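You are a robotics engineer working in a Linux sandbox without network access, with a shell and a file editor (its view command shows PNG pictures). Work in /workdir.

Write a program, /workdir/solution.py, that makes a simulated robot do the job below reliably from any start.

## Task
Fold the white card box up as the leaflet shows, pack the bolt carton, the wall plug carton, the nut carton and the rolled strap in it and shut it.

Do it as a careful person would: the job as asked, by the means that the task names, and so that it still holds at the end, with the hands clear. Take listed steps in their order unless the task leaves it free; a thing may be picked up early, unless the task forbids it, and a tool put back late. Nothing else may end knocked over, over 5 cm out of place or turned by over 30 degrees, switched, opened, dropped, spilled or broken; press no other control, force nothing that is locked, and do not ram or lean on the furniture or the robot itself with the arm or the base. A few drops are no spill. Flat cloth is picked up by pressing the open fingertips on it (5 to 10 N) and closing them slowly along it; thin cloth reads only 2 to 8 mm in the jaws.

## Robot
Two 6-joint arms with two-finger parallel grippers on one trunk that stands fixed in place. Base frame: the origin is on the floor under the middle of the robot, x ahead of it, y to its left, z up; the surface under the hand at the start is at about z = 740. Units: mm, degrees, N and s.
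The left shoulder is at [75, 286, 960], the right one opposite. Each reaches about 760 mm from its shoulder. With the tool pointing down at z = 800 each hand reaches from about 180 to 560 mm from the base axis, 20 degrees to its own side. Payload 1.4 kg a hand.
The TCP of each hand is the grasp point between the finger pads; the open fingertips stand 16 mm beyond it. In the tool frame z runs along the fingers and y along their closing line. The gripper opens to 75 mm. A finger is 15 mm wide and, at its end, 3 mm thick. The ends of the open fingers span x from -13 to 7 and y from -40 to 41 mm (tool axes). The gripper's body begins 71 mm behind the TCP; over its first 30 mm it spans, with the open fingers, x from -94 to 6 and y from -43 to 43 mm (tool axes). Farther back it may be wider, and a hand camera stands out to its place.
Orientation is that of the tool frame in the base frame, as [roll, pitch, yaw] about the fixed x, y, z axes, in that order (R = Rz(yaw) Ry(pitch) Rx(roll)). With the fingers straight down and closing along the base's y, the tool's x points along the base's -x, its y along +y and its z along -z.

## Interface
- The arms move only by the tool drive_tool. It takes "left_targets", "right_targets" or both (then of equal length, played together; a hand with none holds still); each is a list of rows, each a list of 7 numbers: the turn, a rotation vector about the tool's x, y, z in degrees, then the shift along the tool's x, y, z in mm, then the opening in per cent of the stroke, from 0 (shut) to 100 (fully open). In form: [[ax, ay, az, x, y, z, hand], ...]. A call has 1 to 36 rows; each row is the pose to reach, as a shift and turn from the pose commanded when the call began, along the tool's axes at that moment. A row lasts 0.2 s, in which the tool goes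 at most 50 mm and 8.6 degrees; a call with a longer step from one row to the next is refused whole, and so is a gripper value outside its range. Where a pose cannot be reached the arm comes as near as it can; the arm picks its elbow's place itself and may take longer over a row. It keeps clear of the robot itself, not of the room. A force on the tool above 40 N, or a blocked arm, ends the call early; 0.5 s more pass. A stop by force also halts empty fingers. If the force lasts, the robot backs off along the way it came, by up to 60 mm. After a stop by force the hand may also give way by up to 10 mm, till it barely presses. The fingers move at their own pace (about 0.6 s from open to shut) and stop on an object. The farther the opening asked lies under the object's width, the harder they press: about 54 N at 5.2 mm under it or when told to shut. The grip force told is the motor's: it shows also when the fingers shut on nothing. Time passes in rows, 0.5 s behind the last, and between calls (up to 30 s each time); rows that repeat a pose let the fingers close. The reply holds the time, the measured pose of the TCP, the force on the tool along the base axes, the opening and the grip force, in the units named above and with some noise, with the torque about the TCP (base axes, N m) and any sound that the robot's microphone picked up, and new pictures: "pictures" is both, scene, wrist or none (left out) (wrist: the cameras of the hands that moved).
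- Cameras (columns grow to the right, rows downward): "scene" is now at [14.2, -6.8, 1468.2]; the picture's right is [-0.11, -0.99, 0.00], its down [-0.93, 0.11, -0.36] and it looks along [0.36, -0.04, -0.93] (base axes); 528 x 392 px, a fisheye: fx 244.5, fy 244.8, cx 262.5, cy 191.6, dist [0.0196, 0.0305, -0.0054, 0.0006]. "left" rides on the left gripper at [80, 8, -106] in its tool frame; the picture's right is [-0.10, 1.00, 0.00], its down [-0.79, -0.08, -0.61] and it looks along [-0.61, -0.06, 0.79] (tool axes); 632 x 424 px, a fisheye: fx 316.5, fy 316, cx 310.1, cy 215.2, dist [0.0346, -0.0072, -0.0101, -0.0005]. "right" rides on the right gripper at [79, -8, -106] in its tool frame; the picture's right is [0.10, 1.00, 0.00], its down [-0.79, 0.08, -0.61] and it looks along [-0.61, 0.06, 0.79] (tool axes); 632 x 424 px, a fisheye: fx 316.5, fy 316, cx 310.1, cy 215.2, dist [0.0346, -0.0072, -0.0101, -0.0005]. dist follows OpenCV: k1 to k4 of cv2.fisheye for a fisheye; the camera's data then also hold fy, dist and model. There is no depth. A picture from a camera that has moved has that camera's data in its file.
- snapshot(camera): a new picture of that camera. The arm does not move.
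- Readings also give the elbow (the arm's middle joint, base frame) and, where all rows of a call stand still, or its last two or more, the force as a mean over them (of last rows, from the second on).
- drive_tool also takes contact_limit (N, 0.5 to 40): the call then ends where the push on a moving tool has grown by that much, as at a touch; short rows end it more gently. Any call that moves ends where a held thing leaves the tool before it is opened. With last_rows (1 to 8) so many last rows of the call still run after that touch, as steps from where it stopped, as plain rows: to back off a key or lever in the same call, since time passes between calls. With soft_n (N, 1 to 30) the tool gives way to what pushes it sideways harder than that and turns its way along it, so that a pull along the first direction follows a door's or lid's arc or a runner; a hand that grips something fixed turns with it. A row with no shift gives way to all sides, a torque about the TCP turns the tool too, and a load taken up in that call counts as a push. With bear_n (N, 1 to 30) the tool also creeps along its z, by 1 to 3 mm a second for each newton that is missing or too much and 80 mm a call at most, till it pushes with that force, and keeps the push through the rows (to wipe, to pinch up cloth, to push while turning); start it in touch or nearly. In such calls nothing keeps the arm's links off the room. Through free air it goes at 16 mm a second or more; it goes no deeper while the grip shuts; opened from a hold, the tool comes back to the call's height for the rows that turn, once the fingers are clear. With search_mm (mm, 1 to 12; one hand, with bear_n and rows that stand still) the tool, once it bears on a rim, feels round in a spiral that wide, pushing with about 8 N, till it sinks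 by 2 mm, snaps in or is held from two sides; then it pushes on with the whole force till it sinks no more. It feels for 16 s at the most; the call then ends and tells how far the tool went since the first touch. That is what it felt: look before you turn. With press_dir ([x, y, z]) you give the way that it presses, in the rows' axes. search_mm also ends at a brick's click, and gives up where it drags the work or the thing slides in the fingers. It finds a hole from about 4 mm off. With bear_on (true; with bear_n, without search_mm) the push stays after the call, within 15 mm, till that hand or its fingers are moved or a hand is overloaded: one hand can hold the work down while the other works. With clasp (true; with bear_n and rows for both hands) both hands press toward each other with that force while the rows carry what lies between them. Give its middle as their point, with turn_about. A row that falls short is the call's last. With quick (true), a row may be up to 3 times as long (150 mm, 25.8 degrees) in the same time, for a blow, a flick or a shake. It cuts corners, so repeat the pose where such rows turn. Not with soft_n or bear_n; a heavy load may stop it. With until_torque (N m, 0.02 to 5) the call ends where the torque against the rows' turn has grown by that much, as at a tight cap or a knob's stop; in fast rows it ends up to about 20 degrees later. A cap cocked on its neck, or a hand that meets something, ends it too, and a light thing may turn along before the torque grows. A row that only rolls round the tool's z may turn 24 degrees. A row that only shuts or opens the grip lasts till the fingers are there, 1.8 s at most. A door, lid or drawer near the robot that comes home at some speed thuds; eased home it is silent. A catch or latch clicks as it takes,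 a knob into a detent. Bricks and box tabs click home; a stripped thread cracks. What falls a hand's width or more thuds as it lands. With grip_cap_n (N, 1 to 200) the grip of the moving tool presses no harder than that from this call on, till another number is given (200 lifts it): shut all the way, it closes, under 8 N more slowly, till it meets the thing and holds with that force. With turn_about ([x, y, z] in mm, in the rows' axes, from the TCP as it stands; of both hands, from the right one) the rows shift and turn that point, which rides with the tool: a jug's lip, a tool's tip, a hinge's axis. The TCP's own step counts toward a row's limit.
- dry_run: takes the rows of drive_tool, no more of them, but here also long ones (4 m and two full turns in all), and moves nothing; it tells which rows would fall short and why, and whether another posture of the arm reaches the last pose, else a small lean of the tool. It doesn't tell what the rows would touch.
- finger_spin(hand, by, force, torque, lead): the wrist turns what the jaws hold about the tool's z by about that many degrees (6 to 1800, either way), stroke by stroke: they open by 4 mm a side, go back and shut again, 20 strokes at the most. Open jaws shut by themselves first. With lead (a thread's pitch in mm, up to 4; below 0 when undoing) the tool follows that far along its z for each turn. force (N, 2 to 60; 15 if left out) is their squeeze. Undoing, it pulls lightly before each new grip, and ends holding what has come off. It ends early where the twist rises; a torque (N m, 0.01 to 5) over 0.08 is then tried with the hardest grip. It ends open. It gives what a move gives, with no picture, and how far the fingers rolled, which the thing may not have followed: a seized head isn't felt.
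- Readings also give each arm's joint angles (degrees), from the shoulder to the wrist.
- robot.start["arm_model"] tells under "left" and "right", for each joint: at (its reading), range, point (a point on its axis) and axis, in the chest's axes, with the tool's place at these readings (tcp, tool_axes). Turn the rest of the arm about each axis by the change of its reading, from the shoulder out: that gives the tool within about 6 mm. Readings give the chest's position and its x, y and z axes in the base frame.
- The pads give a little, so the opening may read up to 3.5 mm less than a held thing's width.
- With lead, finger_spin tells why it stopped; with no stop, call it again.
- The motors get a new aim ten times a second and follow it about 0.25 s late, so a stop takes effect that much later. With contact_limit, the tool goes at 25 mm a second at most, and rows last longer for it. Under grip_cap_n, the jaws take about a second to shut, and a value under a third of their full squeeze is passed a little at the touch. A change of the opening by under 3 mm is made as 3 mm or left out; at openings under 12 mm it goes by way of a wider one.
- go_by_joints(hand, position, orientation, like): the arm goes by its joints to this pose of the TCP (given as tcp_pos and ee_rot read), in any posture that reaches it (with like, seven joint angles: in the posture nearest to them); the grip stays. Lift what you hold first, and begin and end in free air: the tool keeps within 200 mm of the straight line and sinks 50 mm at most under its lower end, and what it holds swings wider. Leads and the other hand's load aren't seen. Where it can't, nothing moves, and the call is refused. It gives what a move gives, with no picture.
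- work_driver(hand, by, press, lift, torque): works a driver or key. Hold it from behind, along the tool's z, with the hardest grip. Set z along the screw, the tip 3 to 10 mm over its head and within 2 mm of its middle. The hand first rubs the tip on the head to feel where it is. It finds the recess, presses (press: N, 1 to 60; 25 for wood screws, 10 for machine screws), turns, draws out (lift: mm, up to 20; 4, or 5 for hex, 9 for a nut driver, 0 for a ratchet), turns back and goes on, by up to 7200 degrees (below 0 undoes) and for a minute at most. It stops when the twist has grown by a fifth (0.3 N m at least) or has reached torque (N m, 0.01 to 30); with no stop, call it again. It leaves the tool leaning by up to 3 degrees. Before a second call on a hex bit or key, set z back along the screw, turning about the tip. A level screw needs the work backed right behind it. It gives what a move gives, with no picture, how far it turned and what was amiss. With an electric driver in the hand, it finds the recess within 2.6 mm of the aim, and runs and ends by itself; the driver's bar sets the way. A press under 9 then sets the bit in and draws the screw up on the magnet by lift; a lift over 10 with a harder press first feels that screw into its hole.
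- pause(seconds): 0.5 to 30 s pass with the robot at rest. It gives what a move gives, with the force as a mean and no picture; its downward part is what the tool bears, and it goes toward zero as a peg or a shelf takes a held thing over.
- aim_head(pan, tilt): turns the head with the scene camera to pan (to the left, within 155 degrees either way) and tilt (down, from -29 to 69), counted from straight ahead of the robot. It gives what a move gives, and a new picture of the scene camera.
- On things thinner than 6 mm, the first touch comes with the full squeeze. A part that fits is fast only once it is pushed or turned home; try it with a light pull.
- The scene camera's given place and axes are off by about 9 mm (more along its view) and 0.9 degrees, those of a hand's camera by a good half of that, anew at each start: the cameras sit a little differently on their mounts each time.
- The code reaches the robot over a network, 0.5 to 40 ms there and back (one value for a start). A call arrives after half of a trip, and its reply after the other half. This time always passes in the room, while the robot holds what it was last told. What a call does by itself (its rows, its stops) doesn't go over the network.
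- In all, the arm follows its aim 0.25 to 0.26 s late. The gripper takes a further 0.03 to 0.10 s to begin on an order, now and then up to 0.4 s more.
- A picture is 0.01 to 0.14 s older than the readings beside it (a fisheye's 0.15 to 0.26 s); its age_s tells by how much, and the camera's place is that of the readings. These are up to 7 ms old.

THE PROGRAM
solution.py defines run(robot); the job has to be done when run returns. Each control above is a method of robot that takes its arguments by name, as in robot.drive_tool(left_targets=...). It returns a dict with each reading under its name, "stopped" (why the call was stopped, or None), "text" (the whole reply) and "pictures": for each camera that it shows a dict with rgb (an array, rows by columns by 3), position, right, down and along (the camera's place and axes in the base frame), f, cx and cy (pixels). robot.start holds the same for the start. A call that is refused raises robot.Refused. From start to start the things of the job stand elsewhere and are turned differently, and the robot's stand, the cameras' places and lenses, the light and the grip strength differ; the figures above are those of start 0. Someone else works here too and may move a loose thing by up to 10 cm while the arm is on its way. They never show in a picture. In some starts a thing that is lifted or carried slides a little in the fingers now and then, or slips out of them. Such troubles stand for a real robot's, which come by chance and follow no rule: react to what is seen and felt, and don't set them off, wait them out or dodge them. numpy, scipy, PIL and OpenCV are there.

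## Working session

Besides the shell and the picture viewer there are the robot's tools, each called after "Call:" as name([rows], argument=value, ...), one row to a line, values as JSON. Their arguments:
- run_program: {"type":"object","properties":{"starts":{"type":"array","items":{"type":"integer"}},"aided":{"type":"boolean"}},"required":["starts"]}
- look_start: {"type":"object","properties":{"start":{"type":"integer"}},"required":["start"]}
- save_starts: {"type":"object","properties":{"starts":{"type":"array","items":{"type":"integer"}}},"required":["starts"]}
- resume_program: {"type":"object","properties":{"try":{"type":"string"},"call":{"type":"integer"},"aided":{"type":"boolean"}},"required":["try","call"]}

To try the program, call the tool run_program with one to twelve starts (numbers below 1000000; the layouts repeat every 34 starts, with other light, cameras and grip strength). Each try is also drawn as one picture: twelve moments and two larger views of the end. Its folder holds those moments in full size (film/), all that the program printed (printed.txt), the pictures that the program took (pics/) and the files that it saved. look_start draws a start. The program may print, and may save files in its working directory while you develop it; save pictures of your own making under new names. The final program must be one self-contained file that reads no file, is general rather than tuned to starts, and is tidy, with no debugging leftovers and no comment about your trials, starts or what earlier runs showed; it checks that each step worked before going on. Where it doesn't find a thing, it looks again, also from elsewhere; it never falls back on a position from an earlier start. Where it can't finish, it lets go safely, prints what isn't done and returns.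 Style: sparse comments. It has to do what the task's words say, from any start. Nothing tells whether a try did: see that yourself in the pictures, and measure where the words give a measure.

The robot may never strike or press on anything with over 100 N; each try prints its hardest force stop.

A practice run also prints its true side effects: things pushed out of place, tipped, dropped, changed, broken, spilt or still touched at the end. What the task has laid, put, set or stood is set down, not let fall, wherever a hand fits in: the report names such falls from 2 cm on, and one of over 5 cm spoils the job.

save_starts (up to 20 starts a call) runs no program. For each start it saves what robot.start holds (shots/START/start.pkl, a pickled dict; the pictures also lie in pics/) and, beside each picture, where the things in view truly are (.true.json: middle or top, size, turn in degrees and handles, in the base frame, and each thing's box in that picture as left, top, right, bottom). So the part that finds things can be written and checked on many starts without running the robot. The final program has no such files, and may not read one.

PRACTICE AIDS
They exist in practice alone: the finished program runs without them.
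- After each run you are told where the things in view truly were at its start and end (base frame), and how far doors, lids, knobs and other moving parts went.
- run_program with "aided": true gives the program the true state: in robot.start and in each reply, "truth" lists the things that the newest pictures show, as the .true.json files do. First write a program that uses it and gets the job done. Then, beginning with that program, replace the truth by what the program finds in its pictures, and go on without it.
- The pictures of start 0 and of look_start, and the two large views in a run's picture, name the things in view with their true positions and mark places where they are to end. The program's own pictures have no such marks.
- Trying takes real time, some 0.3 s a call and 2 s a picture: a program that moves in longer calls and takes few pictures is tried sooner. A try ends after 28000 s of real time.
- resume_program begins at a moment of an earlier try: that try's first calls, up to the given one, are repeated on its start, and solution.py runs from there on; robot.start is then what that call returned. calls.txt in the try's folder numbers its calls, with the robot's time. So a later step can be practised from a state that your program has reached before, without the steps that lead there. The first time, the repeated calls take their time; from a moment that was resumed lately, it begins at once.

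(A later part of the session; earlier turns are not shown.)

```bash
cd /workdir; cat src/e_job.py
```

```text
# The state of the job

PARKED = np.array([-45, 15, 100, 60, 90, 0.0])


def between(q0, q1, step=7):
    return list(np.linspace(q0, q1, int(np.abs(q1 - q0).max() / step) + 2)[1:])


def solid(outline, height):
    return [np.vstack([outline, outline + height * UP])]


def better(fit, bolder):
    return bolder if bolder[0] > fit[0] + 5 else fit


class Job:
    """The robot, and what it knows of the box and the bench."""

    def __init__(self, robot):
        self.robot, self.now = robot, dict(robot.start)
        self.belief = Belief()
        self.arms = self.left, self.right = Arm(self, 'left'), Arm(self, 'right')
        self.white, self.items, self.unpacked = {}, {}, list(ITEMS)
        self.edge = self.board = self.grasp = self.carried = None
        self.clicks = self.stops = 0
        self.buckle = np.zeros(3)

    def call(self, control, **arguments):
        reply = dict(getattr(self.robot, control)(**arguments))
        self.clicks += str(reply.get('heard')).count('click')
        stops = int(re.match(r'\d+', str(reply.get('stops so far', self.stops)))[0])
        if stops > self.stops:
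            self.stops, reply['stopped'] = stops, reply.get('stopped') or 'stopped by force'
        self.now.update(reply)
        return reply

    def wait(self, seconds):
        self.call('pause', seconds=seconds)

    @property
    def frame(self):
        return self.belief.frame

    @property
    def angles(self):
        return self.belief.angles

    def at(self, p, R, point=TIP):
        """Tool pose from a place and axes in the box's frame."""
        return self.frame @ place(p, R, point)

    def along(self, v):
        return self.frame[:3, :3] @ v

    # Seeing

    def drift(self, arm, q):
        """The slack in an arm's joints is new after a long move."""
        keep = np.exp(-np.abs(q - arm.seen_at).max() / 30 - 0.05)
        self.belief.loosen(arm.h + ' slack', SLACK * np.sqrt(1 - keep ** 2), keep)
        arm.seen_at = q
        self.trim()

    def trim(self):
        for arm in self.arms:
            arm.set_zero(self.belief[arm.h + ' zero'] + self.belief[arm.h + ' slack'])

    def view(self, camera):
        arm = self.arms[HANDS.index(camera)] if camera in HANDS else None
        view = View(self.call('snapshot', camera=camera)['pictures'][camera], arm)
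        if arm:
            self.drift(arm, arm.aimed)
        self.belief.aim_view(view)
        view.mask(np.vstack([a.beads() + [0, 0, 0, 4 * (a is not arm)] for a in self.arms]))
        view.white = self.white.setdefault(camera, view.whitest())
        return view

    def search(self, belief, view, reach, yaws):
        """Sets the box where its outline matches the white in the picture."""
        shape = [apply(T, np.c_[PANELS[name][3], np.full(len(PANELS[name][3]), CARD)])
                 for name, T in unfold(turn(PIVOT, ACROSS, belief['tilt']), belief.angles).items()]
        _, T = view.find('card', shape, belief.footing[:3, 3], reach, 6, yaws, 24)
        belief.reset('box', [*T[:2, 3], yaw_of(T)], [9, 9, 2.5])

    def fit(self, prior, views, cases):
        """Best fit over the ranges of the unknown angles: support, share of the edges seen, and the belief."""
        best = None
        for case in cases:
            for values in itertools.product(*[np.linspace(a, b, int((b - a + 14) / 15) + 1) for a, b in case.values()]):
                belief = prior.copy()
                for (name, (a, b)), value in zip(case.items(), values):
                    belief.reset(name, value, 6 if b > a else 2)
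                trial = *belief.fit(views), belief
                best = trial if best is None or trial[0] > best[0] else best
        return best

    def look(self, *cameras, stray=1.0, unknown={}, loose={}):
        """Takes pictures and brings the belief up to date. `unknown` gives a range for each crease that may
        lie anywhere in it, or a list of such cases; `loose` a spread for those that may have shifted a little."""
        views = [self.view(camera) for camera in cameras]
        cases = unknown if isinstance(unknown, list) else [unknown]
        self.belief.loosen('box', [stray, stray, stray / 2.5])
        for name, spread in loose.items():
            self.belief.loosen(name, spread)
        support, share, belief = self.fit(self.belief, views, cases)
        was, leeway = self.belief['box'][:2], 25 + 3 * self.belief.spread('box')[0]
        if share < 0.35:
            wider = self.belief.copy()
            for name, spread in {'box': [8, 8, 2], **dict.fromkeys(loose, 8)}.items():
                wider.loosen(name, spread)
            support, share, belief = better((support, share, belief), self.fit(wider, views, cases))
        if share < 0.5 and (self.carried or not any(arm.busy for arm in self.arms)):
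            if 'scene' not in cameras:
                views.append(self.view('scene'))
                support, share, belief = self.fit(self.belief, views, cases)
            moved = self.belief.copy()
            for name in cases[0]:
                moved[name] = belief[name]
            self.search(moved, next(v for v in views if not v.arm), 150, moved['box'][2] + np.arange(-48, 49, 6))
            support, share, belief = better((support, share, belief), self.fit(moved, views, cases))
        if share > 0.25 or unknown:
            self.belief = belief
        for view in views:
            self.belief.aim_view(view)
        self.trim()
        if np.linalg.norm(self.belief['box'][:2] - was) > leeway:
            raise Failed('the box has been moved')

    def spot(self, name, view, at, reach):
        """Looks for an item in a picture, and notes it if it is there."""
        outline, bench = ITEMS[name][0], self.belief['bench']
        yaws = np.arange(0, 180, 9) if len(outline) == 4 else [0]
        cell = 2 if view.arm else 3.5
        at = [*at[:2], min(at[2], bench + BOARD_HEIGHT)]
        score, T = view.find(name, solid(outline, ITEM_HEIGHT), at, reach, cell, yaws, 9)
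        if score < 0.5:
            return False
        grid = np.c_[np.mgrid[-80:81:5, -50:51:5].reshape(2, -1).T, np.zeros(33 * 21)]
        around = view.project(apply(T, grid[np.abs(outline_distance(outline[:, :2], grid[:, :2]) - 14) < 9]))
        board, wood = ((sample(view.likeness(ground), around, 0) > 0).sum() for ground in ('board', 'wood'))
        inside = outline_distance(PANELS['floor'][3], apply(inv(self.frame), T[None, :3, 3])[:, :2])[0] < 0
        z = bench + (CARD if inside else BOARD_HEIGHT * (board > 0.7 * wood))
        if abs(z - T[2, 3]) > 1:
            score, T = view.find(name, solid(outline, ITEM_HEIGHT), [*T[:2, 3], z], 40, cell, yaws, 9)
        self.items[name] = T
        return True

    # Moving

    def blocks(self):
        """Outline and top of what stands on the bench, and of the leaflet behind it."""
        bench, found = self.belief['bench'], []
        if self.board is not None:
            outline = apply(self.board, BOARD)[:, :2]
            found += [(outline, bench + BOARD_HEIGHT),
                      (rectangle(600, 600)[:, :2] + [self.edge + 300, outline[:, 1].min() - 320], bench + 50)]
            leaflet = rectangle(200, 900)[:, :2] + [self.edge + 462, outline[:, 1].max() + 480]
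            found += [(leaflet + [0.36 * z, 0], bench + z + 60) for z in range(0, 300, 60)]
        return found + [(apply(T, ITEMS[name][0])[:, :2], T[2, 3] + ITEM_HEIGHT) for name, T in self.items.items()]

    def clearance(self, arm, q, opening, scene):
        balls, (poses, other, blocks) = arm_beads(arm.chain, q, opening), scene
        height = (balls[:, 2] - balls[:, 3]).min() - self.belief['bench']
        return np.array([min(card_gaps(balls, poses).values()), bead_gap(balls, other),
                         min(height, plate_gap(balls)), block_gap(balls, blocks)])

    def travel(self, arm, T, opening):
        """Takes a hand to a pose through free air, as low as is safe."""
        q1 = arm.reach(T)
        self.drift(arm, q1)
        q0, scene = arm.aimed, (unfold(self.frame, self.angles), arm.other.beads(), self.blocks())
        ends = np.minimum(self.clearance(arm, q0, arm.opening, scene), self.clearance(arm, q1, opening, scene))
        need, best = np.minimum(ends - 3, [14, 30, 10, 14]), None
        for height in (0, 45, 80, 120, 170, 230, 290):
            vias = [arm.chain.ik(pose(UP * max(0, self.belief['bench'] + height - apply(G, TIP)[2])) @ G, q)[0]
                    for G, q in ((arm.goal, q0), (T, q1))]
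            vias = np.clip(vias, arm.chain.lo + [5, 5, 15, 5, 5, 5], arm.chain.hi - 5)
            legs = between(q0, vias[0], 3), between(*vias), between(vias[1], q1, 3)
            gaps = [arm.opening] * len(legs[0]) + list(np.linspace(arm.opening, opening, len(legs[1])))
            gaps += [opening] * len(legs[2])
            way = sum(legs, [])
            short = min((self.clearance(arm, q, gap, scene) - need).min() for q, gap in zip(way, gaps))
            if best is None or short > best[0]:
                best = short, way, gaps
            if short >= 0:
                break
        arm.move([arm.chain.fk(q)[0] for q in best[1][:-1]] + [T], best[2], step=45, still=2)
        arm.anchor()

    def approach(self, arm, target, opening, *cameras, **sight):
        """Travels to the pose that target() gives and looks from there, again if that shifts the pose."""
        for _ in range(3):
            T = target()
            self.travel(arm, T, opening)
            self.look(arm.h, *cameras, **sight)
            if apart(T, target())[0] < 12:
                return

    def park(self, arm):
        self.travel(arm, arm.chain.fk(PARKED)[0], 36)

    def back_off(self, arm):
        arm.aimed, self.carried = arm.joints, None
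        arm.move(arm.goal, arm.gap + 14 if 1 < arm.gap < 60 else None, point=arm.point, still=3)
        arm.move(pose(15 * UP) @ arm.goal @ pose([0, 0, -25]), still=1)

    def insist(self, what, arm, act, check, tries=4):
        """Acts until the check passes."""
        for attempt in range(tries):
            try:
                act(attempt)
            except Stopped:
                self.back_off(arm)
            if check():
                return
        raise Failed(what)
```

```bash
cd /workdir; sed -n 1,450p src/f_steps.py
```

```text
# Getting ready

def find_edge(view, bench):
    """Where the bench's front edge lies: the first line across at which the wood gives way to something darker."""
    x, y = np.meshgrid(np.arange(460, 120, -3.0), np.arange(-450, 600, 10.0), indexing='ij')
    uv = view.project(np.stack([x, y, bench + 0 * x], -1))
    level, wood = np.log(sample(view.rgb[..., 0] + 10.0, uv, 255)), sample(view.likeness('wood'), uv, 0) > 0
    drops = ((level[:-6] - level[6:] > 0.18) & wood[:-6]).mean(1)
    first = np.argmax(drops > min(0.28, 0.55 * drops.max()))
    return x[first + 3 + drops[first:first + 6].argmax(), 0]


def survey(job):
    """Finds the blank, the board with the fittings and the bench's edge."""
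    for arm in job.arms:
        job.park(arm)
    for pan, tilt in ((0, 60), (25, 66), (-25, 66), (0, 45)):
        job.call('aim_head', pan=pan, tilt=tilt)
        job.wait(0.5)
        view, belief = job.view('scene'), job.belief.copy()
        belief['box'] = 430, 150, 0
        job.search(belief, view, 300, np.arange(-180, 180, 6))
        belief.loosen('box', [15, 15, 1])
        if belief.fit([view])[1] > 0.5:
            job.belief = belief
            return take_stock(job)
    raise Failed('the flat box is nowhere to be seen')


def take_stock(job):
    view, bench = job.view('scene'), job.belief['bench']
    score, board = view.find('board', [BOARD], [480, -120, bench + BOARD_HEIGHT], 330, 6, np.arange(0, 180, 6), 18)
    if score < 0.25:
        raise Failed('the board with the fittings is nowhere to be seen')
    job.board, job.edge = board, find_edge(view, bench)
    for name in ITEMS:
        job.spot(name, view, job.board[:3, 3], 150)


def calibrate(job, arm, poses):
    """Looks at the blank from several sides, to learn the errors of the arm's readings and of its camera."""
    for p, lean, heading, camera in poses:
        T = job.at(p, aim(lean, heading, camera))
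        if ease(arm, [T]) > 0:
            job.travel(arm, T, STROKE)
            job.belief.fit_fingers(job.view(arm.h))
            job.look(arm.h, stray=0.2)


def ease(arm, path):
    """Least margin that the arm has along a path."""
    q, worst = arm.solve(path[0]), 99
    for T in path:
        if q is None:
            return -99
        q, miss = arm.chain.ik(T, q)
        worst = min(worst, (q - arm.chain.lo).min(), (arm.chain.hi - q).min(), q[2] - 35, 99 - 99 * miss,
                    plate_gap(arm_beads(arm.chain, q, 40)) - 6)
    return worst


def outward(job, arm, p):
    """Heading from the shoulder to a point, in the box's frame, and how far that is."""
    way = p[:2] - arm.chain.point[0, :2]
    return azimuth(way) - yaw_of(job.frame), np.linalg.norm(way)


def hold(job, arm, p, R, force, opening=0, against=(0, 0, 0)):
    """Presses the fingertips on the flat card, braced against a push that is to come."""
    if arm.busy:
        arm.lift(20)
    job.approach(arm, lambda: job.at([*p, 20], R), opening)
    forces = [k * k * job.along(against) - k * force * UP for k in (0.1, 0.3, 0.5, 0.7, 0.82, 0.92, 1)]
    arm.move([job.at([*p, CARD], R)] * len(forces), force=forces, step=8)


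def clear_of_board(job, outlines, x, y, yaw):
    """The first place from y on where the outlines, given in the box's frame, lie clear of the board."""
    points = np.vstack([np.linspace(o[:, :2], np.roll(o[:, :2], 1, 0), 12).reshape(-1, 2) for o in outlines])
    while outline_distance(apply(job.board, BOARD)[:, :2], points @ rz(yaw)[:2, :2].T + [x, y]).min() < 20:
        y += 4
    return x, y, yaw


def drag_blank(job, within, near_work=False):
    """Slides the blank to where both arms can work on it: clear of the leaflet or, for near work, of the robot."""
    left = job.left
    room = [p[3] for p in PANELS.values()] + [rectangle(70, 40) + [-20, -185, 0]]
    x = np.clip(386, job.edge + 45, None if near_work else job.edge + 155)
    goal = pose([*clear_of_board(job, room, x, 245, 0)[:2], job.belief['bench']])
    limits = iter(within * np.array([1, 1, 1.2, 1.5, 2, 2.5, 3]))

    def there():
        limit = next(limits)
        return np.linalg.norm(job.frame[:2, 3] - goal[:2, 3]) < limit and abs(yaw_of(job.frame)) < 0.3 * limit

    def drag(_):
        heading, far = outward(job, left, job.frame[:3, 3])
        hold(job, left, [0, 0], aim(np.interp(far, [400, 560], [0, 28]), heading / 2, 180 + heading / 2), 14, STROKE)
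        start, end = left.goal, goal @ inv(job.frame) @ left.goal
        # The blank turns only while it slides, so a short way gets a detour.
        short = apart(start, end)[0] < 50 and abs(yaw_of(job.frame)) > 2
        end = turn(end[:3, 3], UP, np.clip(-0.4 * yaw_of(job.frame), -3, 3)) @ end
        for T in [pose(50 * ALONG) @ blend(start, end, 0.8)] * int(short) + [end]:
            left.move([left.goal, T], force=6.5 * unit(T[:3, 3] - left.goal[:3, 3]) - 14 * UP, step=14, still=1)
        job.belief.reset('box', [*goal[:2, 3], 0], [9, 9, 4])
        left.move(end, force=-14 * UP)
        left.lift(90)

    def check():
        job.look('left', 'scene')
        return there()
    if not there():
        if job.right.busy:
            job.right.lift(20)
        job.park(job.right)
        job.insist('the box could not be brought within reach', left, drag, check, 6)


def prepare(job):
    heading, _ = outward(job, job.left, job.frame[:3, 3])
    calibrate(job, job.left, [((-50, 40, 160), 10, heading, 180), ((-60, 40, 80), 10, heading, 120),
                              ((-40, 80, 80), 35, heading, 200), ((-40, 120, 90), 20, heading - 40, 250)])
    drag_blank(job, 10, True)
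    calibrate(job, job.left, [((100, 0, 70), 8, 180, 90), ((0, 30, 70), 35, -90, 180), ((-90, 0, 70), 8, 0, 90),
                              ((0, 170, 80), 45, -30, 240)])
    job.park(job.left)
    calibrate(job, job.right, [((-30, -170, 160), 20, 70, 180), ((-60, -130, 70), 40, 20, 180),
                               ((-60, -150, 70), 25, 55, 250), ((-30, -110, 80), 50, 75, 165),
                               ((-70, -150, 70), 16, 90, 180)])
    job.park(job.right)
    job.look('scene', stray=0.2)
    take_stock(job)


# The sides and their ears

def radial(s, angle):
    return np.array([s * np.cos(np.radians(angle)), 0, np.sin(np.radians(angle))])


def lower_tip(R, opening=STROKE):
    """The open fingertip that is nearer to the bench."""
    return np.array([0, -np.sign(R[2, 1]) * opening / 2, 16])


def catch(job, arm, edge, inward, R, push, attempt):
    """Sets a fingertip on the bench beside a flat panel. Gives the plan that presses it to the panel's edge and
    starts to rise, so that friction takes the edge along."""
    tip, depth = lower_tip(R), (-4, -6, -3, -8)[attempt % 4]
    beside = np.r_[(edge - (7 + 2 * (attempt % 3)) * inward)[:2], 0]
    job.approach(arm, lambda: job.at(beside + 16 * UP, R, tip), STROKE)
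    arm.move(job.at(beside + depth * UP, R, tip), step=9, point=tip, still=1)
    rows = [(depth, f) for f in (3, 6, 9)] + [(z, np.interp(z, [0, 6], [10, push])) for z in np.r_[depth:3, 4, 6]]
    return [(job.at([*edge[:2], z], R, tip), STROKE, job.along(f * inward + max(z, 0) / 4 * UP)) for z, f in rows]


def lift_side(job, arm, s, hinge, attempt):
    out, R, push = s * ACROSS, aim(6, 90 + 90 * s, 90), 16 + min(attempt, 3)
    tip = lower_tip(R)

    def at(angle, clear=0):
        return job.at(hinge + 53 * radial(s, angle) - 2 * UP + clear * out, R, tip)

    def force(angle):
        return job.along(min(angle / 2.6, 5) * radial(s, angle + 90)
                         - np.interp(angle, [28, 48], [push, 8]) * radial(s, 0.8 * angle))
    plan = catch(job, arm, hinge + 53 * out, -out, R, push, attempt)
    arm.play(plan + [(at(t), STROKE, force(t)) for t in range(10, 47, 3)], step=8, point=tip, still=2)
    clear = job.at(hinge + 53 * radial(s, 28) + 12 * out + 40 * UP, aim(-s * 5, 180, 90), tip)
    arm.move([at(40, 3), at(28, 8), at(28, 12), clear], point=tip, still=2)


def bend_side(job, arm, s, hinge, start, most):
    """Pushes a raised side over, well past upright, since it springs back."""
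    out, R = s * ACROSS, aim(8, 90 + 90 * s, 90)
    low = min(16, 53 * np.sin(np.radians(start)))

    def opening(angle):
        return np.interp(angle, [70, 120], [STROKE, 25])

    def tip(angle):
        return np.array([0, np.sign(R[:, 1] @ out) * opening(angle) / 2, 16])

    def at(angle, shift=0):
        at_edge = 53 * radial(s, angle) - R[:, 2] * low / R[2, 2]
        on_face = 37 * radial(s, angle) + 1.5 * radial(s, angle - 90)
        return job.at(hinge + at_edge + np.clip((angle - 65) / 20, 0, 1) * (on_face - at_edge) + shift, R, tip(angle))

    def force(angle):
        return job.along(-3 * np.clip((80 - angle) / 55, 0, 1) * radial(s, angle / 2)
                         + np.interp(angle, [25, 50, 135, 150], [0, 3, 3, 6]) * radial(s, angle + 90))
    job.travel(arm, at(start, 9 * out + (low + 8) * UP), opening(start))
    angles = np.r_[np.linspace(start, 136, int((136 - start) / 7) + 2), np.linspace(138, most, 7)]
    arm.play([(at(start, 9 * out), opening(start), np.zeros(3))] + [(at(t), opening(t), force(t)) for t in angles],
             step=9, point=tip(most), still=2)
    job.wait(5)
    arm.play([(at(t), opening(t), np.zeros(3)) for t in (120, 100, 80, 74)], step=35, still=1)
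    arm.move(pose(60 * UP) @ arm.goal, still=2)


def fold_sides(job):
    left, right = job.arms
    for s, name in ((-1, 'near side'), (1, 'far side')):
        def act(attempt):
            if job.angles[name] < 14:
                holder = ([4, 0], aim(48, 54, 147), 21.5) if s > 0 else ([5, -50], aim(54, 77, 170), 25)
                hold(job, right, *holder, against=6 * s * ACROSS)
                lift_side(job, left, s, np.array([s * 101.5, 15 + 15 * s, CARD / 2]), attempt)
            else:
                hold(job, right, [-5, -57], aim(54, 77, 170), 22)
                bend_side(job, left, s, np.array([s * 101.5, 5 + 5 * s, CARD / 2]), job.angles[name], 150 + attempt)

        def check():
            job.look('left', unknown={name: (0, 90)})
            return job.angles[name] > 76
        if job.angles[name] <= 76:
            drag_blank(job, 12 if s > 0 and job.edge < 230 else 16, s < 0)
            job.travel(left, job.at([s * 130, 30 + 30 * s, 100], aim(0, 0, 90)), STROKE)
            job.insist(f'the {name} is not folded up', left, act, check, 8)
    job.travel(left, job.at([100, 90, 110], aim(0, 0, 120)), 36)
    right.lift(20)


def fold_ear(job, arm, s, t, side, ear, most=152):
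    x, z = s * t * ALONG, -s * ACROSS
    grasp = place([s * 134, t * (106 if s < 0 else 118), CARD / 2], np.array([x, np.cross(z, x), z]).T)

    def at(angle, back=0, upright=None):
        angles = {side: upright or (job.angles[side] + 87) / 2, ear: angle}
        return unfold(job.frame, angles)[ear] @ grasp @ pose([0, 0, -back])
    job.approach(arm, lambda: at(job.angles[ear], 32), 36, loose={side: 2, ear: 2})
    start = job.angles[ear]
    arm.move(at(start), still=1)
    arm.grip(0)
    arm.move([pose(-1.5 * UP) @ at(a, 0, 86) for a in np.linspace(start, most, 29)], still=2)
    job.wait(4)
    arm.move([at(a) for a in np.linspace(most, 88, 10)])
    arm.grip(30)
    arm.move(at(88, 45), still=2)


def fold_ears(job):
    left = job.left
    drag_blank(job, 30)
    for R in (aim(lean, 75, 165) for lean in (48, 44, 40, 36)):
        hand = hand_beads(0)
        if block_gap(np.c_[apply(job.at([10, -174, CARD], R), hand[:, :3]), hand[:, 3]], job.blocks()) > 4:
            break
    hold(job, job.right, [10, -174], R, 22)
    for s, end in ((1, 'far'), (-1, 'near')):
        for t, which in ((1, 'back'), (-1, 'front')):
            side, ear = f'{end} side', f'{end} {which} ear'

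            def check():
                job.look('left', unknown={ear: (0, 90)}, loose={side: 3})
                return job.angles[ear] > 78
            if job.angles[ear] <= 78:
                job.insist(f'the {ear} is not folded in', left, lambda _: fold_ear(job, left, s, t, side, ear), check)
    job.right.lift(20)


# The double front wall

FRONT = -15  # where along the wall the right hand works


def on_front(wall, top, inner, r, panel='inner'):
    """Point on the outer face of the wall or the inner wall, r from that panel's crease."""
    poses = unfold(np.eye(4), dict(wall=wall, top=top, inner=inner))
    return apply(poses[panel], PANELS[panel][1] * [0, 1, 0] - r * ALONG)


def lift_front(job, arm, attempt, push=14, rise=77):
    R = aim(16, 90, 180)
    tip = lower_tip(R)

    def at(height, clear=0):
        v = -187.5 + 1.25 * (111 - np.sqrt(111 ** 2 - height ** 2)) - clear
        return job.at([-20, v, height], aim(16 + 8 * height / rise, 90, 180), tip)
    plan = catch(job, arm, np.array([-20, -187.5, 0]), ALONG, R, push, attempt)
    plan += [(at(h), STROKE, job.along([0, np.interp(h, [40, rise], [push, 5]), 2])) for h in range(14, rise + 1, 7)]
    arm.play(plan, step=9, point=tip, still=5)
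    arm.move([at(0.7 * rise, 8), at(0.5 * rise, 25), at(0.6 * rise, 30)], point=tip, still=2)


def crease_top(job, arm, pin):
    """Bends the inner wall up while the other hand pins the outer wall."""
    plan = []
    for angle in np.linspace(28, 104, 12):
        lean = np.interp(angle, [30, 70], [46, 52])
        p = on_front(0, angle - 8, 8, 51) + 12 * rx(-max(angle, 104 - lean)) @ ALONG + FRONT * ACROSS
        force = np.interp(angle, [28, 53], [1, 3.5]) * rx(-angle) @ UP + ALONG
        plan.append((job.at(p, rx(lean) @ aim(0, 0, 180), [0, 3, 16]), 0, job.along(force)))
    under = plan[0][0]
    job.travel(arm, pose(job.along([0, -25, 12])) @ under, 0)
    arm.move([pose(job.along([0, -12, 0])) @ under, under], step=14, still=1)
    R = aim(35, -90, 180)
    pin.lift(20)
    pin.move([job.at([-22, -40, 35], R), job.at([-22, -105, 28], R)])
    pin.move([job.at([-22, -107, CARD], R)] * 3, force=np.outer([0.1, 0.5, 1], -18 * UP), step=6)
    try:
        arm.play(plan, still=1)
        job.wait(3)
        arm.play([(T, 0, np.zeros(3)) for T, _, _ in plan[:0:-2]])
        arm.move(pose(job.along([0, -35, 15])) @ arm.goal)
    finally:
        pin.move([pin.goal, job.at([-22, -100, 25], R), job.at([-20, -40, 35], R)])


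def roll_plan(job, wall, top, inner):
    """Closed fingers raise the wall; then they open, one bears on the wall and the other curls the inner wall over."""
    plan = []

    def add(p, lean, gap, corner, push, down):
        R = rx(lean) @ aim(42 * np.clip((52 - lean) / 35, 0, 1) * (gap > 0), 0, 180)
        tip = [5 * np.clip((52 - lean) / 10, 0, 1) * (gap > 0), gap / 2 + corner, 16]
        plan.append((job.at(p + FRONT * ACROSS, R, tip), gap, job.along([0, push, -down])))
    for angle in np.linspace(wall, 86, 11):
        lean, force = np.interp(angle, [30, 70], [48, 52]), np.interp(angle, [wall, max(wall + 9, 45)], [1, 3.5])
        p, down = on_front(angle, 0, 0, 52.9, 'wall'), rx(-max(angle, 104 - lean)) @ ALONG
        p = p + down * min(9, (p[2] - 2.5) / -down[2], 3 + (angle - wall) / 7 + wall / 3)
        add(p, lean, 0, 3, force * np.sin(np.radians(angle)) + 2, -force * np.cos(np.radians(angle)) * (angle > wall))
    add(on_front(85, 0, 0, 52, 'wall'), 52, 8, 3, 2, 0)
    # wall, top, inner, place on the inner wall, push, press
    keys = np.array([(84, top, inner, -4, 2, 0), (82, top + 9, inner + 3, 14, 2, 1),
                     (82, top + 16, inner + 6, 32, 2, 2), (82, 85, max(16, inner + 8), 35, 2, 3),
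                     (86, 88, max(46, inner + 12), 36, 2, 4), (90, 82, 78, 37, 2, 3), (90, 88, 92, 37, 1, 1)], float)
    for j, (a, b) in enumerate(zip(keys, keys[1:])):
        n = int(max(np.abs(b - a)[:3].max(), (b - a)[:3].sum(), (b - a)[3] * 1.3) / 7) + 1
        for t in np.arange(j > 0, n + 1) / n:
            wall, top, inner, r, push, down = a + t * (b - a)
            p, behind = on_front(wall, top, inner, r), on_front(wall, 0, 0, 42, 'wall')
            lean = np.clip(np.degrees(np.arctan2(*(p - behind)[:0:-1])), 2, 52)
            corner = np.interp(wall + top + inner + lean, [170, 190], [3, 0])
            gap = (p - (behind if lean > 2.1 else on_front(wall, 0, 0, 52.9, 'wall'))) @ rx(lean) @ ALONG - corner
            add(p, lean, gap, corner, push, down)
    return plan


def roll_front(job, arm):
    plan = roll_plan(job, *(max(job.angles[name], 0) for name in ('wall', 'top', 'inner')))
    job.travel(arm, pose(job.along([0, -40, 12])) @ plan[0][0], 0)
    arm.move(pose(job.along([0, -12, 0])) @ plan[0][0])
    # The fingers stay a little open until they are down, or they would seize the wall too high.
    slack = [max(0, 24 - gap) * (k > len(plan) - 6) for k, (_, gap, _) in enumerate(plan)]
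    arm.play([(pose(job.along(s / 2 * ALONG)) @ T, gap + s, F) for (T, gap, F), s in zip(plan, slack)], still=3)
    # The tabs scrape on the floor; lifting the pinched wall lets them slide to their slots.
    for rise in (3, 6, 9, 12):
        arm.move(pose(rise * UP) @ plan[-1][0], 6, still=2)
        if arm.gap < 12:
            break
    arm.move(plan[-1][0], force=-2 * UP)


def lock_tabs(job, arm, pincher, attempt):
    """Presses on the top of the pinched wall, so that the tabs drop into their slots as the pinch opens."""
    R, spot = aim(8, 180, 90), np.array([68, -72.5 + (0, 3, -3)[attempt % 3], 57])
    clicks = job.clicks
    for name, angle in (('wall', 89.5), ('top', 74), ('inner', 105)):
        job.belief.reset(name, angle, 1)
    if arm.busy:
        arm.lift(20)
    job.approach(arm, lambda: job.at(spot + 22 * UP, R), 0, stray=2, loose={'near side': 3, 'far side': 3})
    arm.move([job.at(spot, R)] * 2, force=[-3 * UP, -8 * UP], step=8, still=1)
    for force in (8, 14, 20):
        arm.move(arm.goal, force=-force * UP)
        pincher.grip(16 if job.clicks == clicks else 30, 4)
        if job.clicks > clicks:
            break
        pincher.grip(3)
    pincher.grip(30)
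    arm.move([arm.goal] * 2, force=[-14 * UP, -20 * UP], still=3)
    arm.lift(50)


def fold_front(job):
    left, right = job.arms

    def pin_floor():
        if not left.busy:
            hold(job, left, [-15, 22], aim(22, -90, 180), 23, against=-4 * ALONG)

    def start(attempt):
        pin_floor()
        if job.angles['wall'] < 9 and job.angles['top'] < 30:
            lift_front(job, right, attempt)
        else:
            crease_top(job, right, left)

    def started():
        job.look('right', unknown={'wall': (0, 28), 'top': (0, 60)}, loose={'inner': 2})
        return job.angles['top'] > 35

    def roll(attempt):
        if job.angles['top'] + job.angles['inner'] > 160:
            take_wall(job, right, FRONT, 42)
        else:
            pin_floor()
            job.clicks = 0
            roll_front(job, right)
        if 7 < right.gap < 17:
            lock_tabs(job, left, right, attempt)
        right.grip(30)
        right.move([right.goal @ pose([0, 0, -30]), pose(35 * UP) @ right.goal @ pose([0, 0, -30])], still=2)

    def locked():
        job.belief['wall'] = 89
        if not left.busy:
            job.travel(left, job.at([20, 50, 110], aim(22, -90, 180)), 0)
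        job.travel(right, job.at([-40, -130, 130], aim(25, 70, 190)), 60)
        top, inner = ((87, 88), (92, 93)) if job.clicks else ((71, 73), (105, 107))
        standing = {'wall': (89, 89), 'top': top, 'inner': inner}
        sprung = {'wall': (10, 55), 'top': (49, 51), 'inner': (0, 60)}
        job.look('right', 'scene', stray=2, unknown=[standing, sprung], loose={'near side': 3, 'far side': 3})
        job.clicks *= job.angles['top'] + job.angles['inner'] > 160
        return job.clicks > 0
    drag_blank(job, 30)
    if job.angles['top'] <= 35:
        job.travel(right, job.at([-20, -200, 70], aim(16, 90, 180)), STROKE)
        job.insist('the front wall is not folded up', right, start, started, 8)
        job.clicks = 0
    if not job.clicks:
        job.insist("the inner wall's tabs have not clicked home", right, roll, locked, 5)
    for name, angle in (('wall', 89.5), ('top', 88), ('inner', 91.5)):
        job.belief.reset(name, angle, 0.2)
    job.park(right)


# Back wall and lid

def wall_grasp(u, lean):
    return place([u, -73.3, 27], aim(lean, 0, 180))


def take_wall(job, arm, u, lean):
    """Grips the front wall, to steer the box by it."""
    grasp = wall_grasp(u, lean)
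    for _ in range(3):
        job.approach(arm, lambda: job.frame @ pose(48 * UP) @ grasp, 32, stray=2)
        arm.move(job.frame @ grasp, still=1, contact_limit=20)
        arm.grip(3)
        if 6 < arm.gap < 17:
            job.grasp = grasp
            return
        arm.grip(32)
        arm.lift(50)
    raise Failed('the front wall could not be gripped')
```

```bash
cd /workdir; sed -n 451,890p src/f_steps.py
```

```text
def steer(job, arm, x=None, y=None, yaw=None, tilt=0):
    """Slides the gripped box over the bench, or tips it forward."""
    was = np.r_[job.belief['box'], job.belief['tilt']]
    goal = np.array([*(was[:3] if x is None else (x, y, yaw)), tilt])
    path = [pose([s[0], s[1], job.belief['bench']], rz(s[2])) @ turn(PIVOT, ACROSS, s[3]) @ job.grasp
            for s in np.linspace(was, goal, 6 if x is None else 14)]
    job.belief.reset('box', goal[:3], [3, 3, 1.5] if x is None else [6, 6, 3])
    job.belief.reset('tilt', tilt, 2 if tilt else 0.5)
    arm.move(path, force=-(1 if tilt else 2.5) * UP, still=2)


def let_go(job, arm):
    arm.grip(26)
    arm.lift(60)
    job.belief.reset('tilt', 0, 0.05)


def hand_over(job):
    """The left hand brings the box to where the right one can take it."""
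    take_wall(job, job.left, 0, 0)
    steer(job, job.left, max(420, job.edge + 65), 190, 0)
    let_go(job, job.left)
    job.look('left', stray=3)
    job.travel(job.left, pose([330, 430, 900], aim(30, -40, 220)), 0)


def seize(job, u=-45, lean=36):
    """Sees to it that the right hand holds the box by its front wall."""
    if not job.right.busy:
        if ease(job.right, [pose(h * UP) @ job.frame @ wall_grasp(u, lean) for h in (48, 0)]) < 6:
            hand_over(job)
        take_wall(job, job.right, u, lean)


def raise_back(job, arm, holder):
    """Tips the box so that the lid comes off the bench, reaches under it and sweeps it upright."""
    footing = job.belief.footing

    def at(back, lid):
        both = back + lid
        heading = np.interp(both, [40, 130], [-30, -88])
        R = footing[:3, :3] @ aim(np.interp(both, [40, 130], [56, 48]), heading, heading + 270)
        point = [np.interp(both, [60, 130], [-10, 15]), np.interp(both, [50, 70, 120], [292, 270, 220]), 0]
        return touching(unfold(footing, dict(back=back, lid=lid, flap=2)), 'flap' if both < 70 else 'lid', point, R)
    start = max(20, job.angles['back'] - 8)
    if job.angles['back'] < 28:
        steer(job, holder, tilt=20)
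    job.travel(arm, pose(footing[:3, :3] @ [-15, 55, 0]) @ at(start, 6), 0)
    arm.move(at(start, 6), still=1)
    steer(job, holder)
    arm.move([at(angle, 8) for angle in np.linspace(start, 89, 12)], step=20, still=2)
    job.wait(4)
    arm.move([at(*angles) for angles in ((75, 6), (65, 4), (55, 2), (44, 0), (33, 0))], still=1)
    job.belief.reset('back', 40, 5)
    arm.move(pose(footing[:3, :3] @ [-10, 50, 0]) @ arm.goal, still=2)


def fold_back(job):
    left, right = job.arms
    hand_over(job)
    seize(job, -55, 40)

    def check():
        job.look('scene', 'left', 'right', stray=3, unknown={'back': (0, 45)}, loose={'lid': 2, 'flap': 2})
        return job.angles['back'] > 33
    if job.angles['back'] <= 33:
        job.insist('the back wall is not folded up', left, lambda _: raise_back(job, left, right), check, 3)
    job.park(left)


def fold_wing(job, arm, s, wing, most=148):
    z = rz(-10 * s) @ -ALONG
    y = -s * unit(np.cross(z, ACROSS))
    grasp = place([s * 131, 232, CARD / 2], np.array([np.cross(y, z), y, z]).T)

    def at(angle, back=0):
        return unfold(job.frame, {**job.angles, wing: angle})[wing] @ grasp @ pose([0, 0, -back])
    job.approach(arm, lambda: at(job.angles[wing], 48), 60, loose={'back': 2, 'lid': 2, wing: 2})
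    start = job.angles[wing]
    arm.move(at(start), still=1)
    arm.grip(0)
    arm.move([at(a) for a in np.linspace(start, most, 29)], still=2)
    job.wait(4)
    arm.move([at(a) for a in np.linspace(most, 88, 10)])
    arm.grip(30)
    arm.move(at(88, 55), still=2)


def fold_wings(job):
    left, right = job.arms
    seize(job, -55, 40)
    steer(job, right, 400, 215, 60)
    steer(job, right, tilt=20)
    job.look('scene', 'right', loose={'back': 3, 'lid': 2})
    for s, wing in ((-1, 'near wing'), (1, 'far wing')):
        def check():
            job.look('left', 'scene', unknown={wing: (0, 90)}, loose={'back': 2, 'lid': 2, 'tilt': 1})
            return job.angles[wing] > 79
        if job.angles[wing] <= 79:
            job.insist(f'the {wing} is not folded in', left,
                       lambda attempt: fold_wing(job, left, s, wing, 148 + 3 * attempt), check)
    job.park(left)
    steer(job, right)


def bend_flap(job, arm):
    """Pinches the flap, and with it creases first the lid and then the flap itself."""
    z, names = rz(22) @ -ALONG, ('back', 'lid', 'flap')
    grasp = place([-10, 293, CARD / 2], np.array([np.cross(-UP, z), -UP, z]).T)

    def at(angles, back=0):
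        return unfold(job.frame, dict(zip(names, angles)))['flap'] @ grasp @ pose([0, 0, -back])
    job.approach(arm, lambda: at([job.angles[n] for n in names], 42), 50, loose={'back': 2, 'lid': 2, 'flap': 2})
    now = [job.angles[n] for n in names]
    arm.move(at(now), still=1)
    arm.grip(0)
    for angles, seconds in (((32, 64, 10), 3), ((28, 24, 50), 0), ((25, 20, 105), 3), ((30, 26, 59), 0)):
        arm.move([at(between_them) for between_them in np.linspace(now, angles, 16)], still=1)
        now = angles
        if seconds:
            job.wait(seconds)
    arm.grip(30)
    arm.move(at(now, 50), still=2)


def fold_flap(job):
    left, right = job.arms
    seize(job, -55, 40)
    steer(job, right, 425, 210, 28)
    job.look('scene', 'right', loose={'back': 3, 'lid': 2})

    def check():
        job.look('left', 'scene', unknown={'lid': (0, 28), 'flap': (0, 59)}, loose={'back': 6})
        return job.angles['flap'] > 45
    job.insist('the flap is not folded in', left, lambda _: bend_flap(job, left), check, 3)
    job.park(left)


# Packing

def search_item(job, name):
    """Looks for an item from the head, first with the arm where it is, then with the arm out of the way."""
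    for reach in (160, 420):
        at = job.items.get(name, job.board)[:3, 3]
        if job.spot(name, job.view('scene'), at, reach):
            return
        job.park(job.right)
    for lean, heading in ((10, 20), (25, 45), (30, 0)):
        job.travel(job.right, place([350, -120, 930], aim(lean, heading, 180 + heading)), STROKE)
        if job.spot(name, job.view('right'), at, 300):
            return
    raise Failed(f'the {name} is nowhere to be seen')


def best_grasp(job, name, grasp):
    """The margin and the pose of the best way to take an item: easy, not far round, and not by the strap's buckle."""
    def merit(margin, T):
        return min(margin, 25) - apart(job.right.goal, T)[1] / 40 - 15 * (abs(T[:3, 1] @ job.buckle) > 0.7)
    angles = range(0, 360, 30 if name == 'rolled strap' else 180)
    poses = [job.items[name] @ pose(R=rz(angle)) @ grasp for angle in angles]
    return max(((ease(job.right, [pose(70 * UP) @ T, T]), T) for T in poses), key=lambda option: merit(*option))


def hover(job, name, target, opening):
    """Brings the right hand over an item and makes sure of where that lies."""
    for _ in range(4):
        T = target()
        job.travel(job.right, T, opening)
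        if not job.spot(name, job.view('right'), job.items[name][:3, 3], 130):
            search_item(job, name)
        elif max(apart(T, target())) < 15:
            return
    raise Failed(f'the {name} does not keep still')


def pull(job, name):
    """Draws an item that lies too far out toward the robot, by a fingertip near the far edge of its top."""
    arm = job.right
    shoulder = arm.chain.point[0, :2]

    def on_top():
        item = job.items[name]
        heading = azimuth(item[:2, 3] - shoulder)
        line = item[:3, 3] + np.outer(np.arange(20), rz(heading) @ ACROSS)
        p = line[outline_distance(apply(item, ITEMS[name][0])[:, :2], line[:, :2]) < -3][-1]
        lean = np.interp(np.linalg.norm(p[:2] - shoulder), [520, 730], [15, 56])
        return place(p + ITEM_HEIGHT * UP, aim(lean, heading, heading + 90))
    hover(job, name, lambda: pose(40 * UP) @ on_top(), 0)
    p = job.items[name][:3, 3]
    spots = apply(job.board, [(u, v, 0) for u in (-45, 0, 45) for v in range(-100, 101, 20)])
    cost = np.maximum(np.linalg.norm(spots[:, :2] - shoulder, axis=1), 450) + 0.3 * np.linalg.norm(spots - p, axis=1)
    way, T = (spots[cost.argmin()] - p) * [1, 1, 0], on_top()
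    arm.move([T] * 3, force=np.outer([0.1, 0.5, 1], -8 * UP), step=8)
    job.items[name] = pose(way) @ job.items[name]
    arm.move([T, pose(way) @ T], force=4 * unit(way + 1e-6) - 8 * UP, step=14, still=1)
    arm.move(arm.goal, force=-6 * UP)
    arm.lift(60)
    arm.grip(STROKE)
    if not job.spot(name, job.view('right'), job.items[name][:3, 3], 130):
        search_item(job, name)


def ferry(job, name, grasp, T):
    """Carries the held item to above a pose, low over the bench and just high enough over the box's walls."""
    arm, outline = job.right, ITEMS[name][0]
    rim = np.linspace(outline, np.roll(outline, 1, 0), 5).reshape(-1, 3)
    path = [arm.goal] + [arm.chain.fk(q)[0] for q in between(arm.aimed, arm.reach(pose(70 * UP) @ T), 2)]
    for G in path:
        clear = outline_distance(PANELS['floor'][3], apply(inv(job.frame) @ G @ inv(grasp), rim)[:, :2]).min()
        G[2, 3] = job.belief['bench'] + grasp[2, 3] + np.interp(clear, [35, 70], [76, 49])
    arm.move(path[0], step=15)
    job.items[name] = path[len(path) // 2] @ inv(grasp)
    arm.move(path, still=2)
    job.items[name] = arm.goal @ inv(grasp)


def lower(arm, T):
    """Lowers the held item until it rests on something."""
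    with contextlib.suppress(Stopped):
        above = pose((arm.goal[2, 3] - T[2, 3] - 8) * UP) @ T
        arm.move([above, T], step=15, still=2, force=[0 * UP, -UP], contact_limit=12)


def pick_up(job, name, grasp):
    """Grips an item and gives the pose in which it did, or None."""
    arm, width = job.right, ITEMS[name][1]
    hover(job, name, lambda: pose(55 * UP) @ best_grasp(job, name, grasp)[1], min(STROKE, width + 34))
    source = best_grasp(job, name, grasp)[1]
    arm.move([pose(30 * UP) @ source, source], step=15, still=2, contact_limit=15)
    arm.grip(ITEM_HEIGHT - 7, 4)
    if name == 'rolled strap' and arm.gap > width - 1.6 and not job.buckle.any():
        job.buckle = source[:3, 1]
    elif min(abs(arm.gap - width), abs(arm.gap - ITEM_HEIGHT - 1)) < 5:
        return source
    arm.grip(STROKE)
    arm.lift(70)


def carry(job, name):
    arm = job.right

    def in_box(grasp):
        return job.frame @ pose([*ITEMS[name][2], CARD]) @ grasp
    grasp = max((place([3, 0, 8], aim(lean, 0, 180)) for lean in range(8, 46, 4)),
                key=lambda grasp: min(ease(arm, [pose(80 * UP) @ in_box(grasp), in_box(grasp)]), 10))
    if ease(arm, [pose(75 * UP) @ in_box(grasp), in_box(grasp)]) < 1:
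        raise Failed('the box is out of reach')
    if best_grasp(job, name, grasp)[0] < 6:
        return pull(job, name)
    source = pick_up(job, name, grasp)
    if source is None:
        return
    job.carried = name
    try:
        ferry(job, name, grasp, in_box(grasp))
        job.look('right', stray=2)
        lower(arm, in_box(grasp))
    finally:
        if arm.busy and arm.tool[2, 3] > max(in_box(grasp)[2, 3] + 12, source[2, 3] + 6):
            ferry(job, name, grasp, source)
            lower(arm, source)
        job.items[name], job.carried = arm.tool @ inv(grasp), None
        arm.grip(max(arm.gap, ITEM_HEIGHT) + 11)
        arm.lift(85 + min(0, in_box(grasp)[2, 3] - arm.goal[2, 3]))


def is_packed(job, name):
    """Whether the item lies on the box's floor, by what was last seen of it."""
    p = np.abs(apply(inv(job.frame) @ job.items[name], ITEMS[name][0])).max(0)
    return p[0] < 102 and p[1] < 76


def pack(job):
    arm = job.right
    seize(job)
    steer(job, arm, *clear_of_board(job, [PANELS['floor'][3]], max(360, job.edge + 80), 90, 37))
    let_go(job, arm)
    job.look('right', 'scene', stray=3, loose={'back': 2, 'lid': 2})
    for name in job.unpacked:
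        search_item(job, name)
    for name in sorted(job.unpacked, key=lambda n: np.linalg.norm(job.items[n][:2, 3] - arm.chain.point[0, :2])):
        def check():
            if not job.spot(name, job.view('right'), job.items[name][:3, 3], 130):
                search_item(job, name)
            return is_packed(job, name)
        if not is_packed(job, name):
            job.insist(f'the {name} is not in the box', arm, lambda _: carry(job, name), check, 8)
        job.unpacked.remove(name)
        del job.items[name]


# Shutting

def on_lid(job, back, lid, r):
    """Pose, opening and force with which one finger bears on the lid while the other backs the wall."""
    poses, R = unfold(job.frame, dict(back=back, lid=lid)), job.frame[:3, :3] @ aim(52, -90, 180)
    r = min(r, 36.5 / np.sin(np.radians(max(lid, 1))))
    push = 110 / (r + 50 * (back < 88)) * (poses['lid'][:3, 2] - 0.4 * poses['lid'][:3, 1])
    return touching(poses, 'lid', [0, 129.9 + r, 0], R, 62, [0, -31, 16]), 62, push


def lower_lid(job, arm, backer):
    """Brings the lid most of the way down, while the other hand keeps the box from sliding."""
    v, tip = job.along(ALONG), np.array([0, -31, 16])
    stop = job.at([0, -79, 36], aim(56, 60, 150))
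    job.travel(backer, pose(-20 * v) @ stop, 0)
    backer.move(stop, force=1.5 * v, step=10, still=1)
    back, lid = job.angles['back'], job.angles['lid']
    low = max(58, lid + 3)
    plan = [on_lid(job, *state) for state in np.r_[np.linspace((back, lid, 70), (90, min(lid + 10, low), 52), 14),
                                                   np.linspace((90, min(lid + 13, low), 51), (90, low, 43), 8)]]
    job.travel(arm, pose(30 * v) @ plan[0][0], plan[0][1])
    arm.play(plan[:7], point=tip)
    backer.move(stop, force=3.5 * v)
    arm.play(plan[7:], point=tip, still=2)
    backer.move([stop, pose(-45 * v) @ stop], step=15)
    job.belief.reset('back', 89, 0.5)
    job.belief.reset('lid', low + 1, 0.5)
    if apart(arm.tool, arm.goal)[0] > 16:
        raise Stopped('the lid does not come down')


def tuck_flap(job, arm, holder, push):
    """One finger bends the flap in, the other then takes the lid down until the flap is behind the front wall."""
    R, wide, narrow = aim(46, 84, 174), 48, 31
    tip = lower_tip(R, narrow)

    def at(lid, flap, opening, push=0, down=0):
        p = apply(unfold(np.eye(4), dict(back=90, lid=lid, flap=flap))['flap'], [0, 301, 0])
        return job.at(p, R, lower_tip(R, opening)), opening, job.along(push * unit([0, 76.6, 55] - p) - down * UP)
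    job.travel(arm, pose(job.along([0, -45, 10])) @ at(60, 57, wide)[0], wide)
    job.look(arm.h, 'scene', stray=3, loose={'back': 2, 'lid': 5, 'flap': 3})
    lid, flap = job.angles['lid'], job.angles['flap']
    plan = [at(lid, flap + more, wide, force) for more, force in ((0, 0), (6, 3), (16, 4))]
    plan += [at(lid, angle, wide, push) for angle in np.linspace(flap + 28, 98, 3)]
    plan += [at(max(lid, angle), 112, opening, push) for angle, opening in ((61, wide), (62, 40), (63, narrow))]
    plan += [at(max(lid, angle), 112, narrow, push, down) for angle, down in ((68, 1), (74, 2), (80, 3))]
    arm.move(plan[0][0] @ pose([0, 0, -20]))
    arm.play(plan, point=tip, still=2)
    lag = (arm.goal - arm.tool)[:3, 3]
    caught = max(lag @ job.along(ALONG), -lag[2]) > 6
    if not caught:
        holder.move(pose(-13 * UP) @ holder.goal, force=holder.push - 2 * UP, point=holder.point, still=1)
    arm.move([arm.goal, arm.goal @ pose([0, 0, -75])], point=tip, step=12, still=2)
    if caught:
        raise Stopped('the flap is caught')
    job.belief.reset('back', 87, 2)
    inside, outside = {'lid': (77, 88), 'flap': (90, 92)}, {'lid': (66, 86), 'flap': (30, 55)}
    job.look(arm.h, 'scene', stray=3, unknown=[inside, outside])


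def press_lid(job, arm, holder):
    R = job.frame[:3, :3] @ aim(36, 70, 160)
    path = [touching(unfold(job.frame, dict(back=90, lid=lid)), 'lid', [0, 240, 0], R) for lid in (56, 72, 83, 88, 88)]
    if holder.busy:
        arm.move(pose((path[0][2, 3] - arm.goal[2, 3]) * UP) @ arm.goal, 0)
    else:
        job.park(holder)
        job.travel(arm, path[0], 0)
    arm.move(path, force=np.outer([0, 0, 2, 2.5, 3], job.along([0, -0.5, -1])), step=14, still=3)
    if holder.busy:
        holder.move([holder.goal, holder.goal @ pose([0, 0, -60])], point=holder.point)
    arm.lift(90)


def shut(job):
    left, right = job.arms
    down = {'back': (88, 88), 'lid': (77, 92), 'flap': (87, 87)}
    sprung = {'back': (32, 62), 'lid': (24, 60), 'flap': (15, 59)}

    def is_tucked():
        return job.angles['flap'] > 72 and job.angles['back'] + job.angles['lid'] > 158

    def close(attempt):
        if not is_tucked():
            seize(job)
            steer(job, right, *clear_of_board(job, [PANELS['floor'][3]], max(410, job.edge + 65), 170, 4))
            let_go(job, right)
            job.look('right', 'scene', stray=3, loose={'back': 3, 'lid': 3, 'flap': 3})
            lower_lid(job, left, right)
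            tuck_flap(job, right, left, 6 + attempt)
        if is_tucked():
            press_lid(job, right, left)

    def is_shut():
        if left.busy:
            job.back_off(left)
        job.park(right)
        job.look('scene', stray=3, unknown=[down, sprung])
        if is_tucked():
            # Seen from behind, a lid that is ajar stands out against the bench.
            job.travel(left, job.at([0, 70, 150], aim(10, -90, 130)), STROKE)
            job.look('left', stray=3, unknown=down)
        else:
            job.travel(left, job.at([-140, 70, 160], aim(18, 0, 180)), STROKE)
            job.look('left', 'scene', stray=3, unknown=[down, sprung])
            job.park(left)
        return is_tucked() and job.angles['back'] + job.angles['lid'] > 175
    if job.angles['back'] < 45 or not is_shut():
        job.insist('the lid is not shut', right, close, is_shut)


STEPS = [(survey, 'finding the things'), (prepare, 'laying the blank ready'), (fold_sides, 'the sides'),
         (fold_ears, 'the ears'), (fold_front, 'the front wall'), (fold_back, 'the back wall'),
         (fold_wings, "the lid's wings"), (fold_flap, "the lid's flap"), (pack, 'packing'), (shut, 'shutting the lid')]


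def withdraw(job):
    """Lets go of everything and takes both hands away."""
    for arm in job.arms:
        try:
            if arm is job.right and arm.busy and job.belief['tilt'] > 5:
                steer(job, arm)
            if arm.busy:
                job.back_off(arm)
            job.park(arm)
        except (Failed, job.robot.Refused) as trouble:
            print(f'The {arm.h} arm stays where it is: {trouble}.')
    job.belief.reset('tilt', 0, 0.05)


def run(robot):
    """Each step picks up where things stand, so after a setback it is simply begun again."""
    job, steps, setbacks = Job(robot), list(STEPS), 0
    while steps:
        try:
            steps[0][0](job)
            del steps[0]
        except (Failed, robot.Refused, np.linalg.LinAlgError) as trouble:
            withdraw(job)
            setbacks += 1
            if setbacks > 4:
                print(f'Stopped: {trouble}. Not done: ' + ', '.join(what for _, what in steps) + '.')
                return
    withdraw(job)
```

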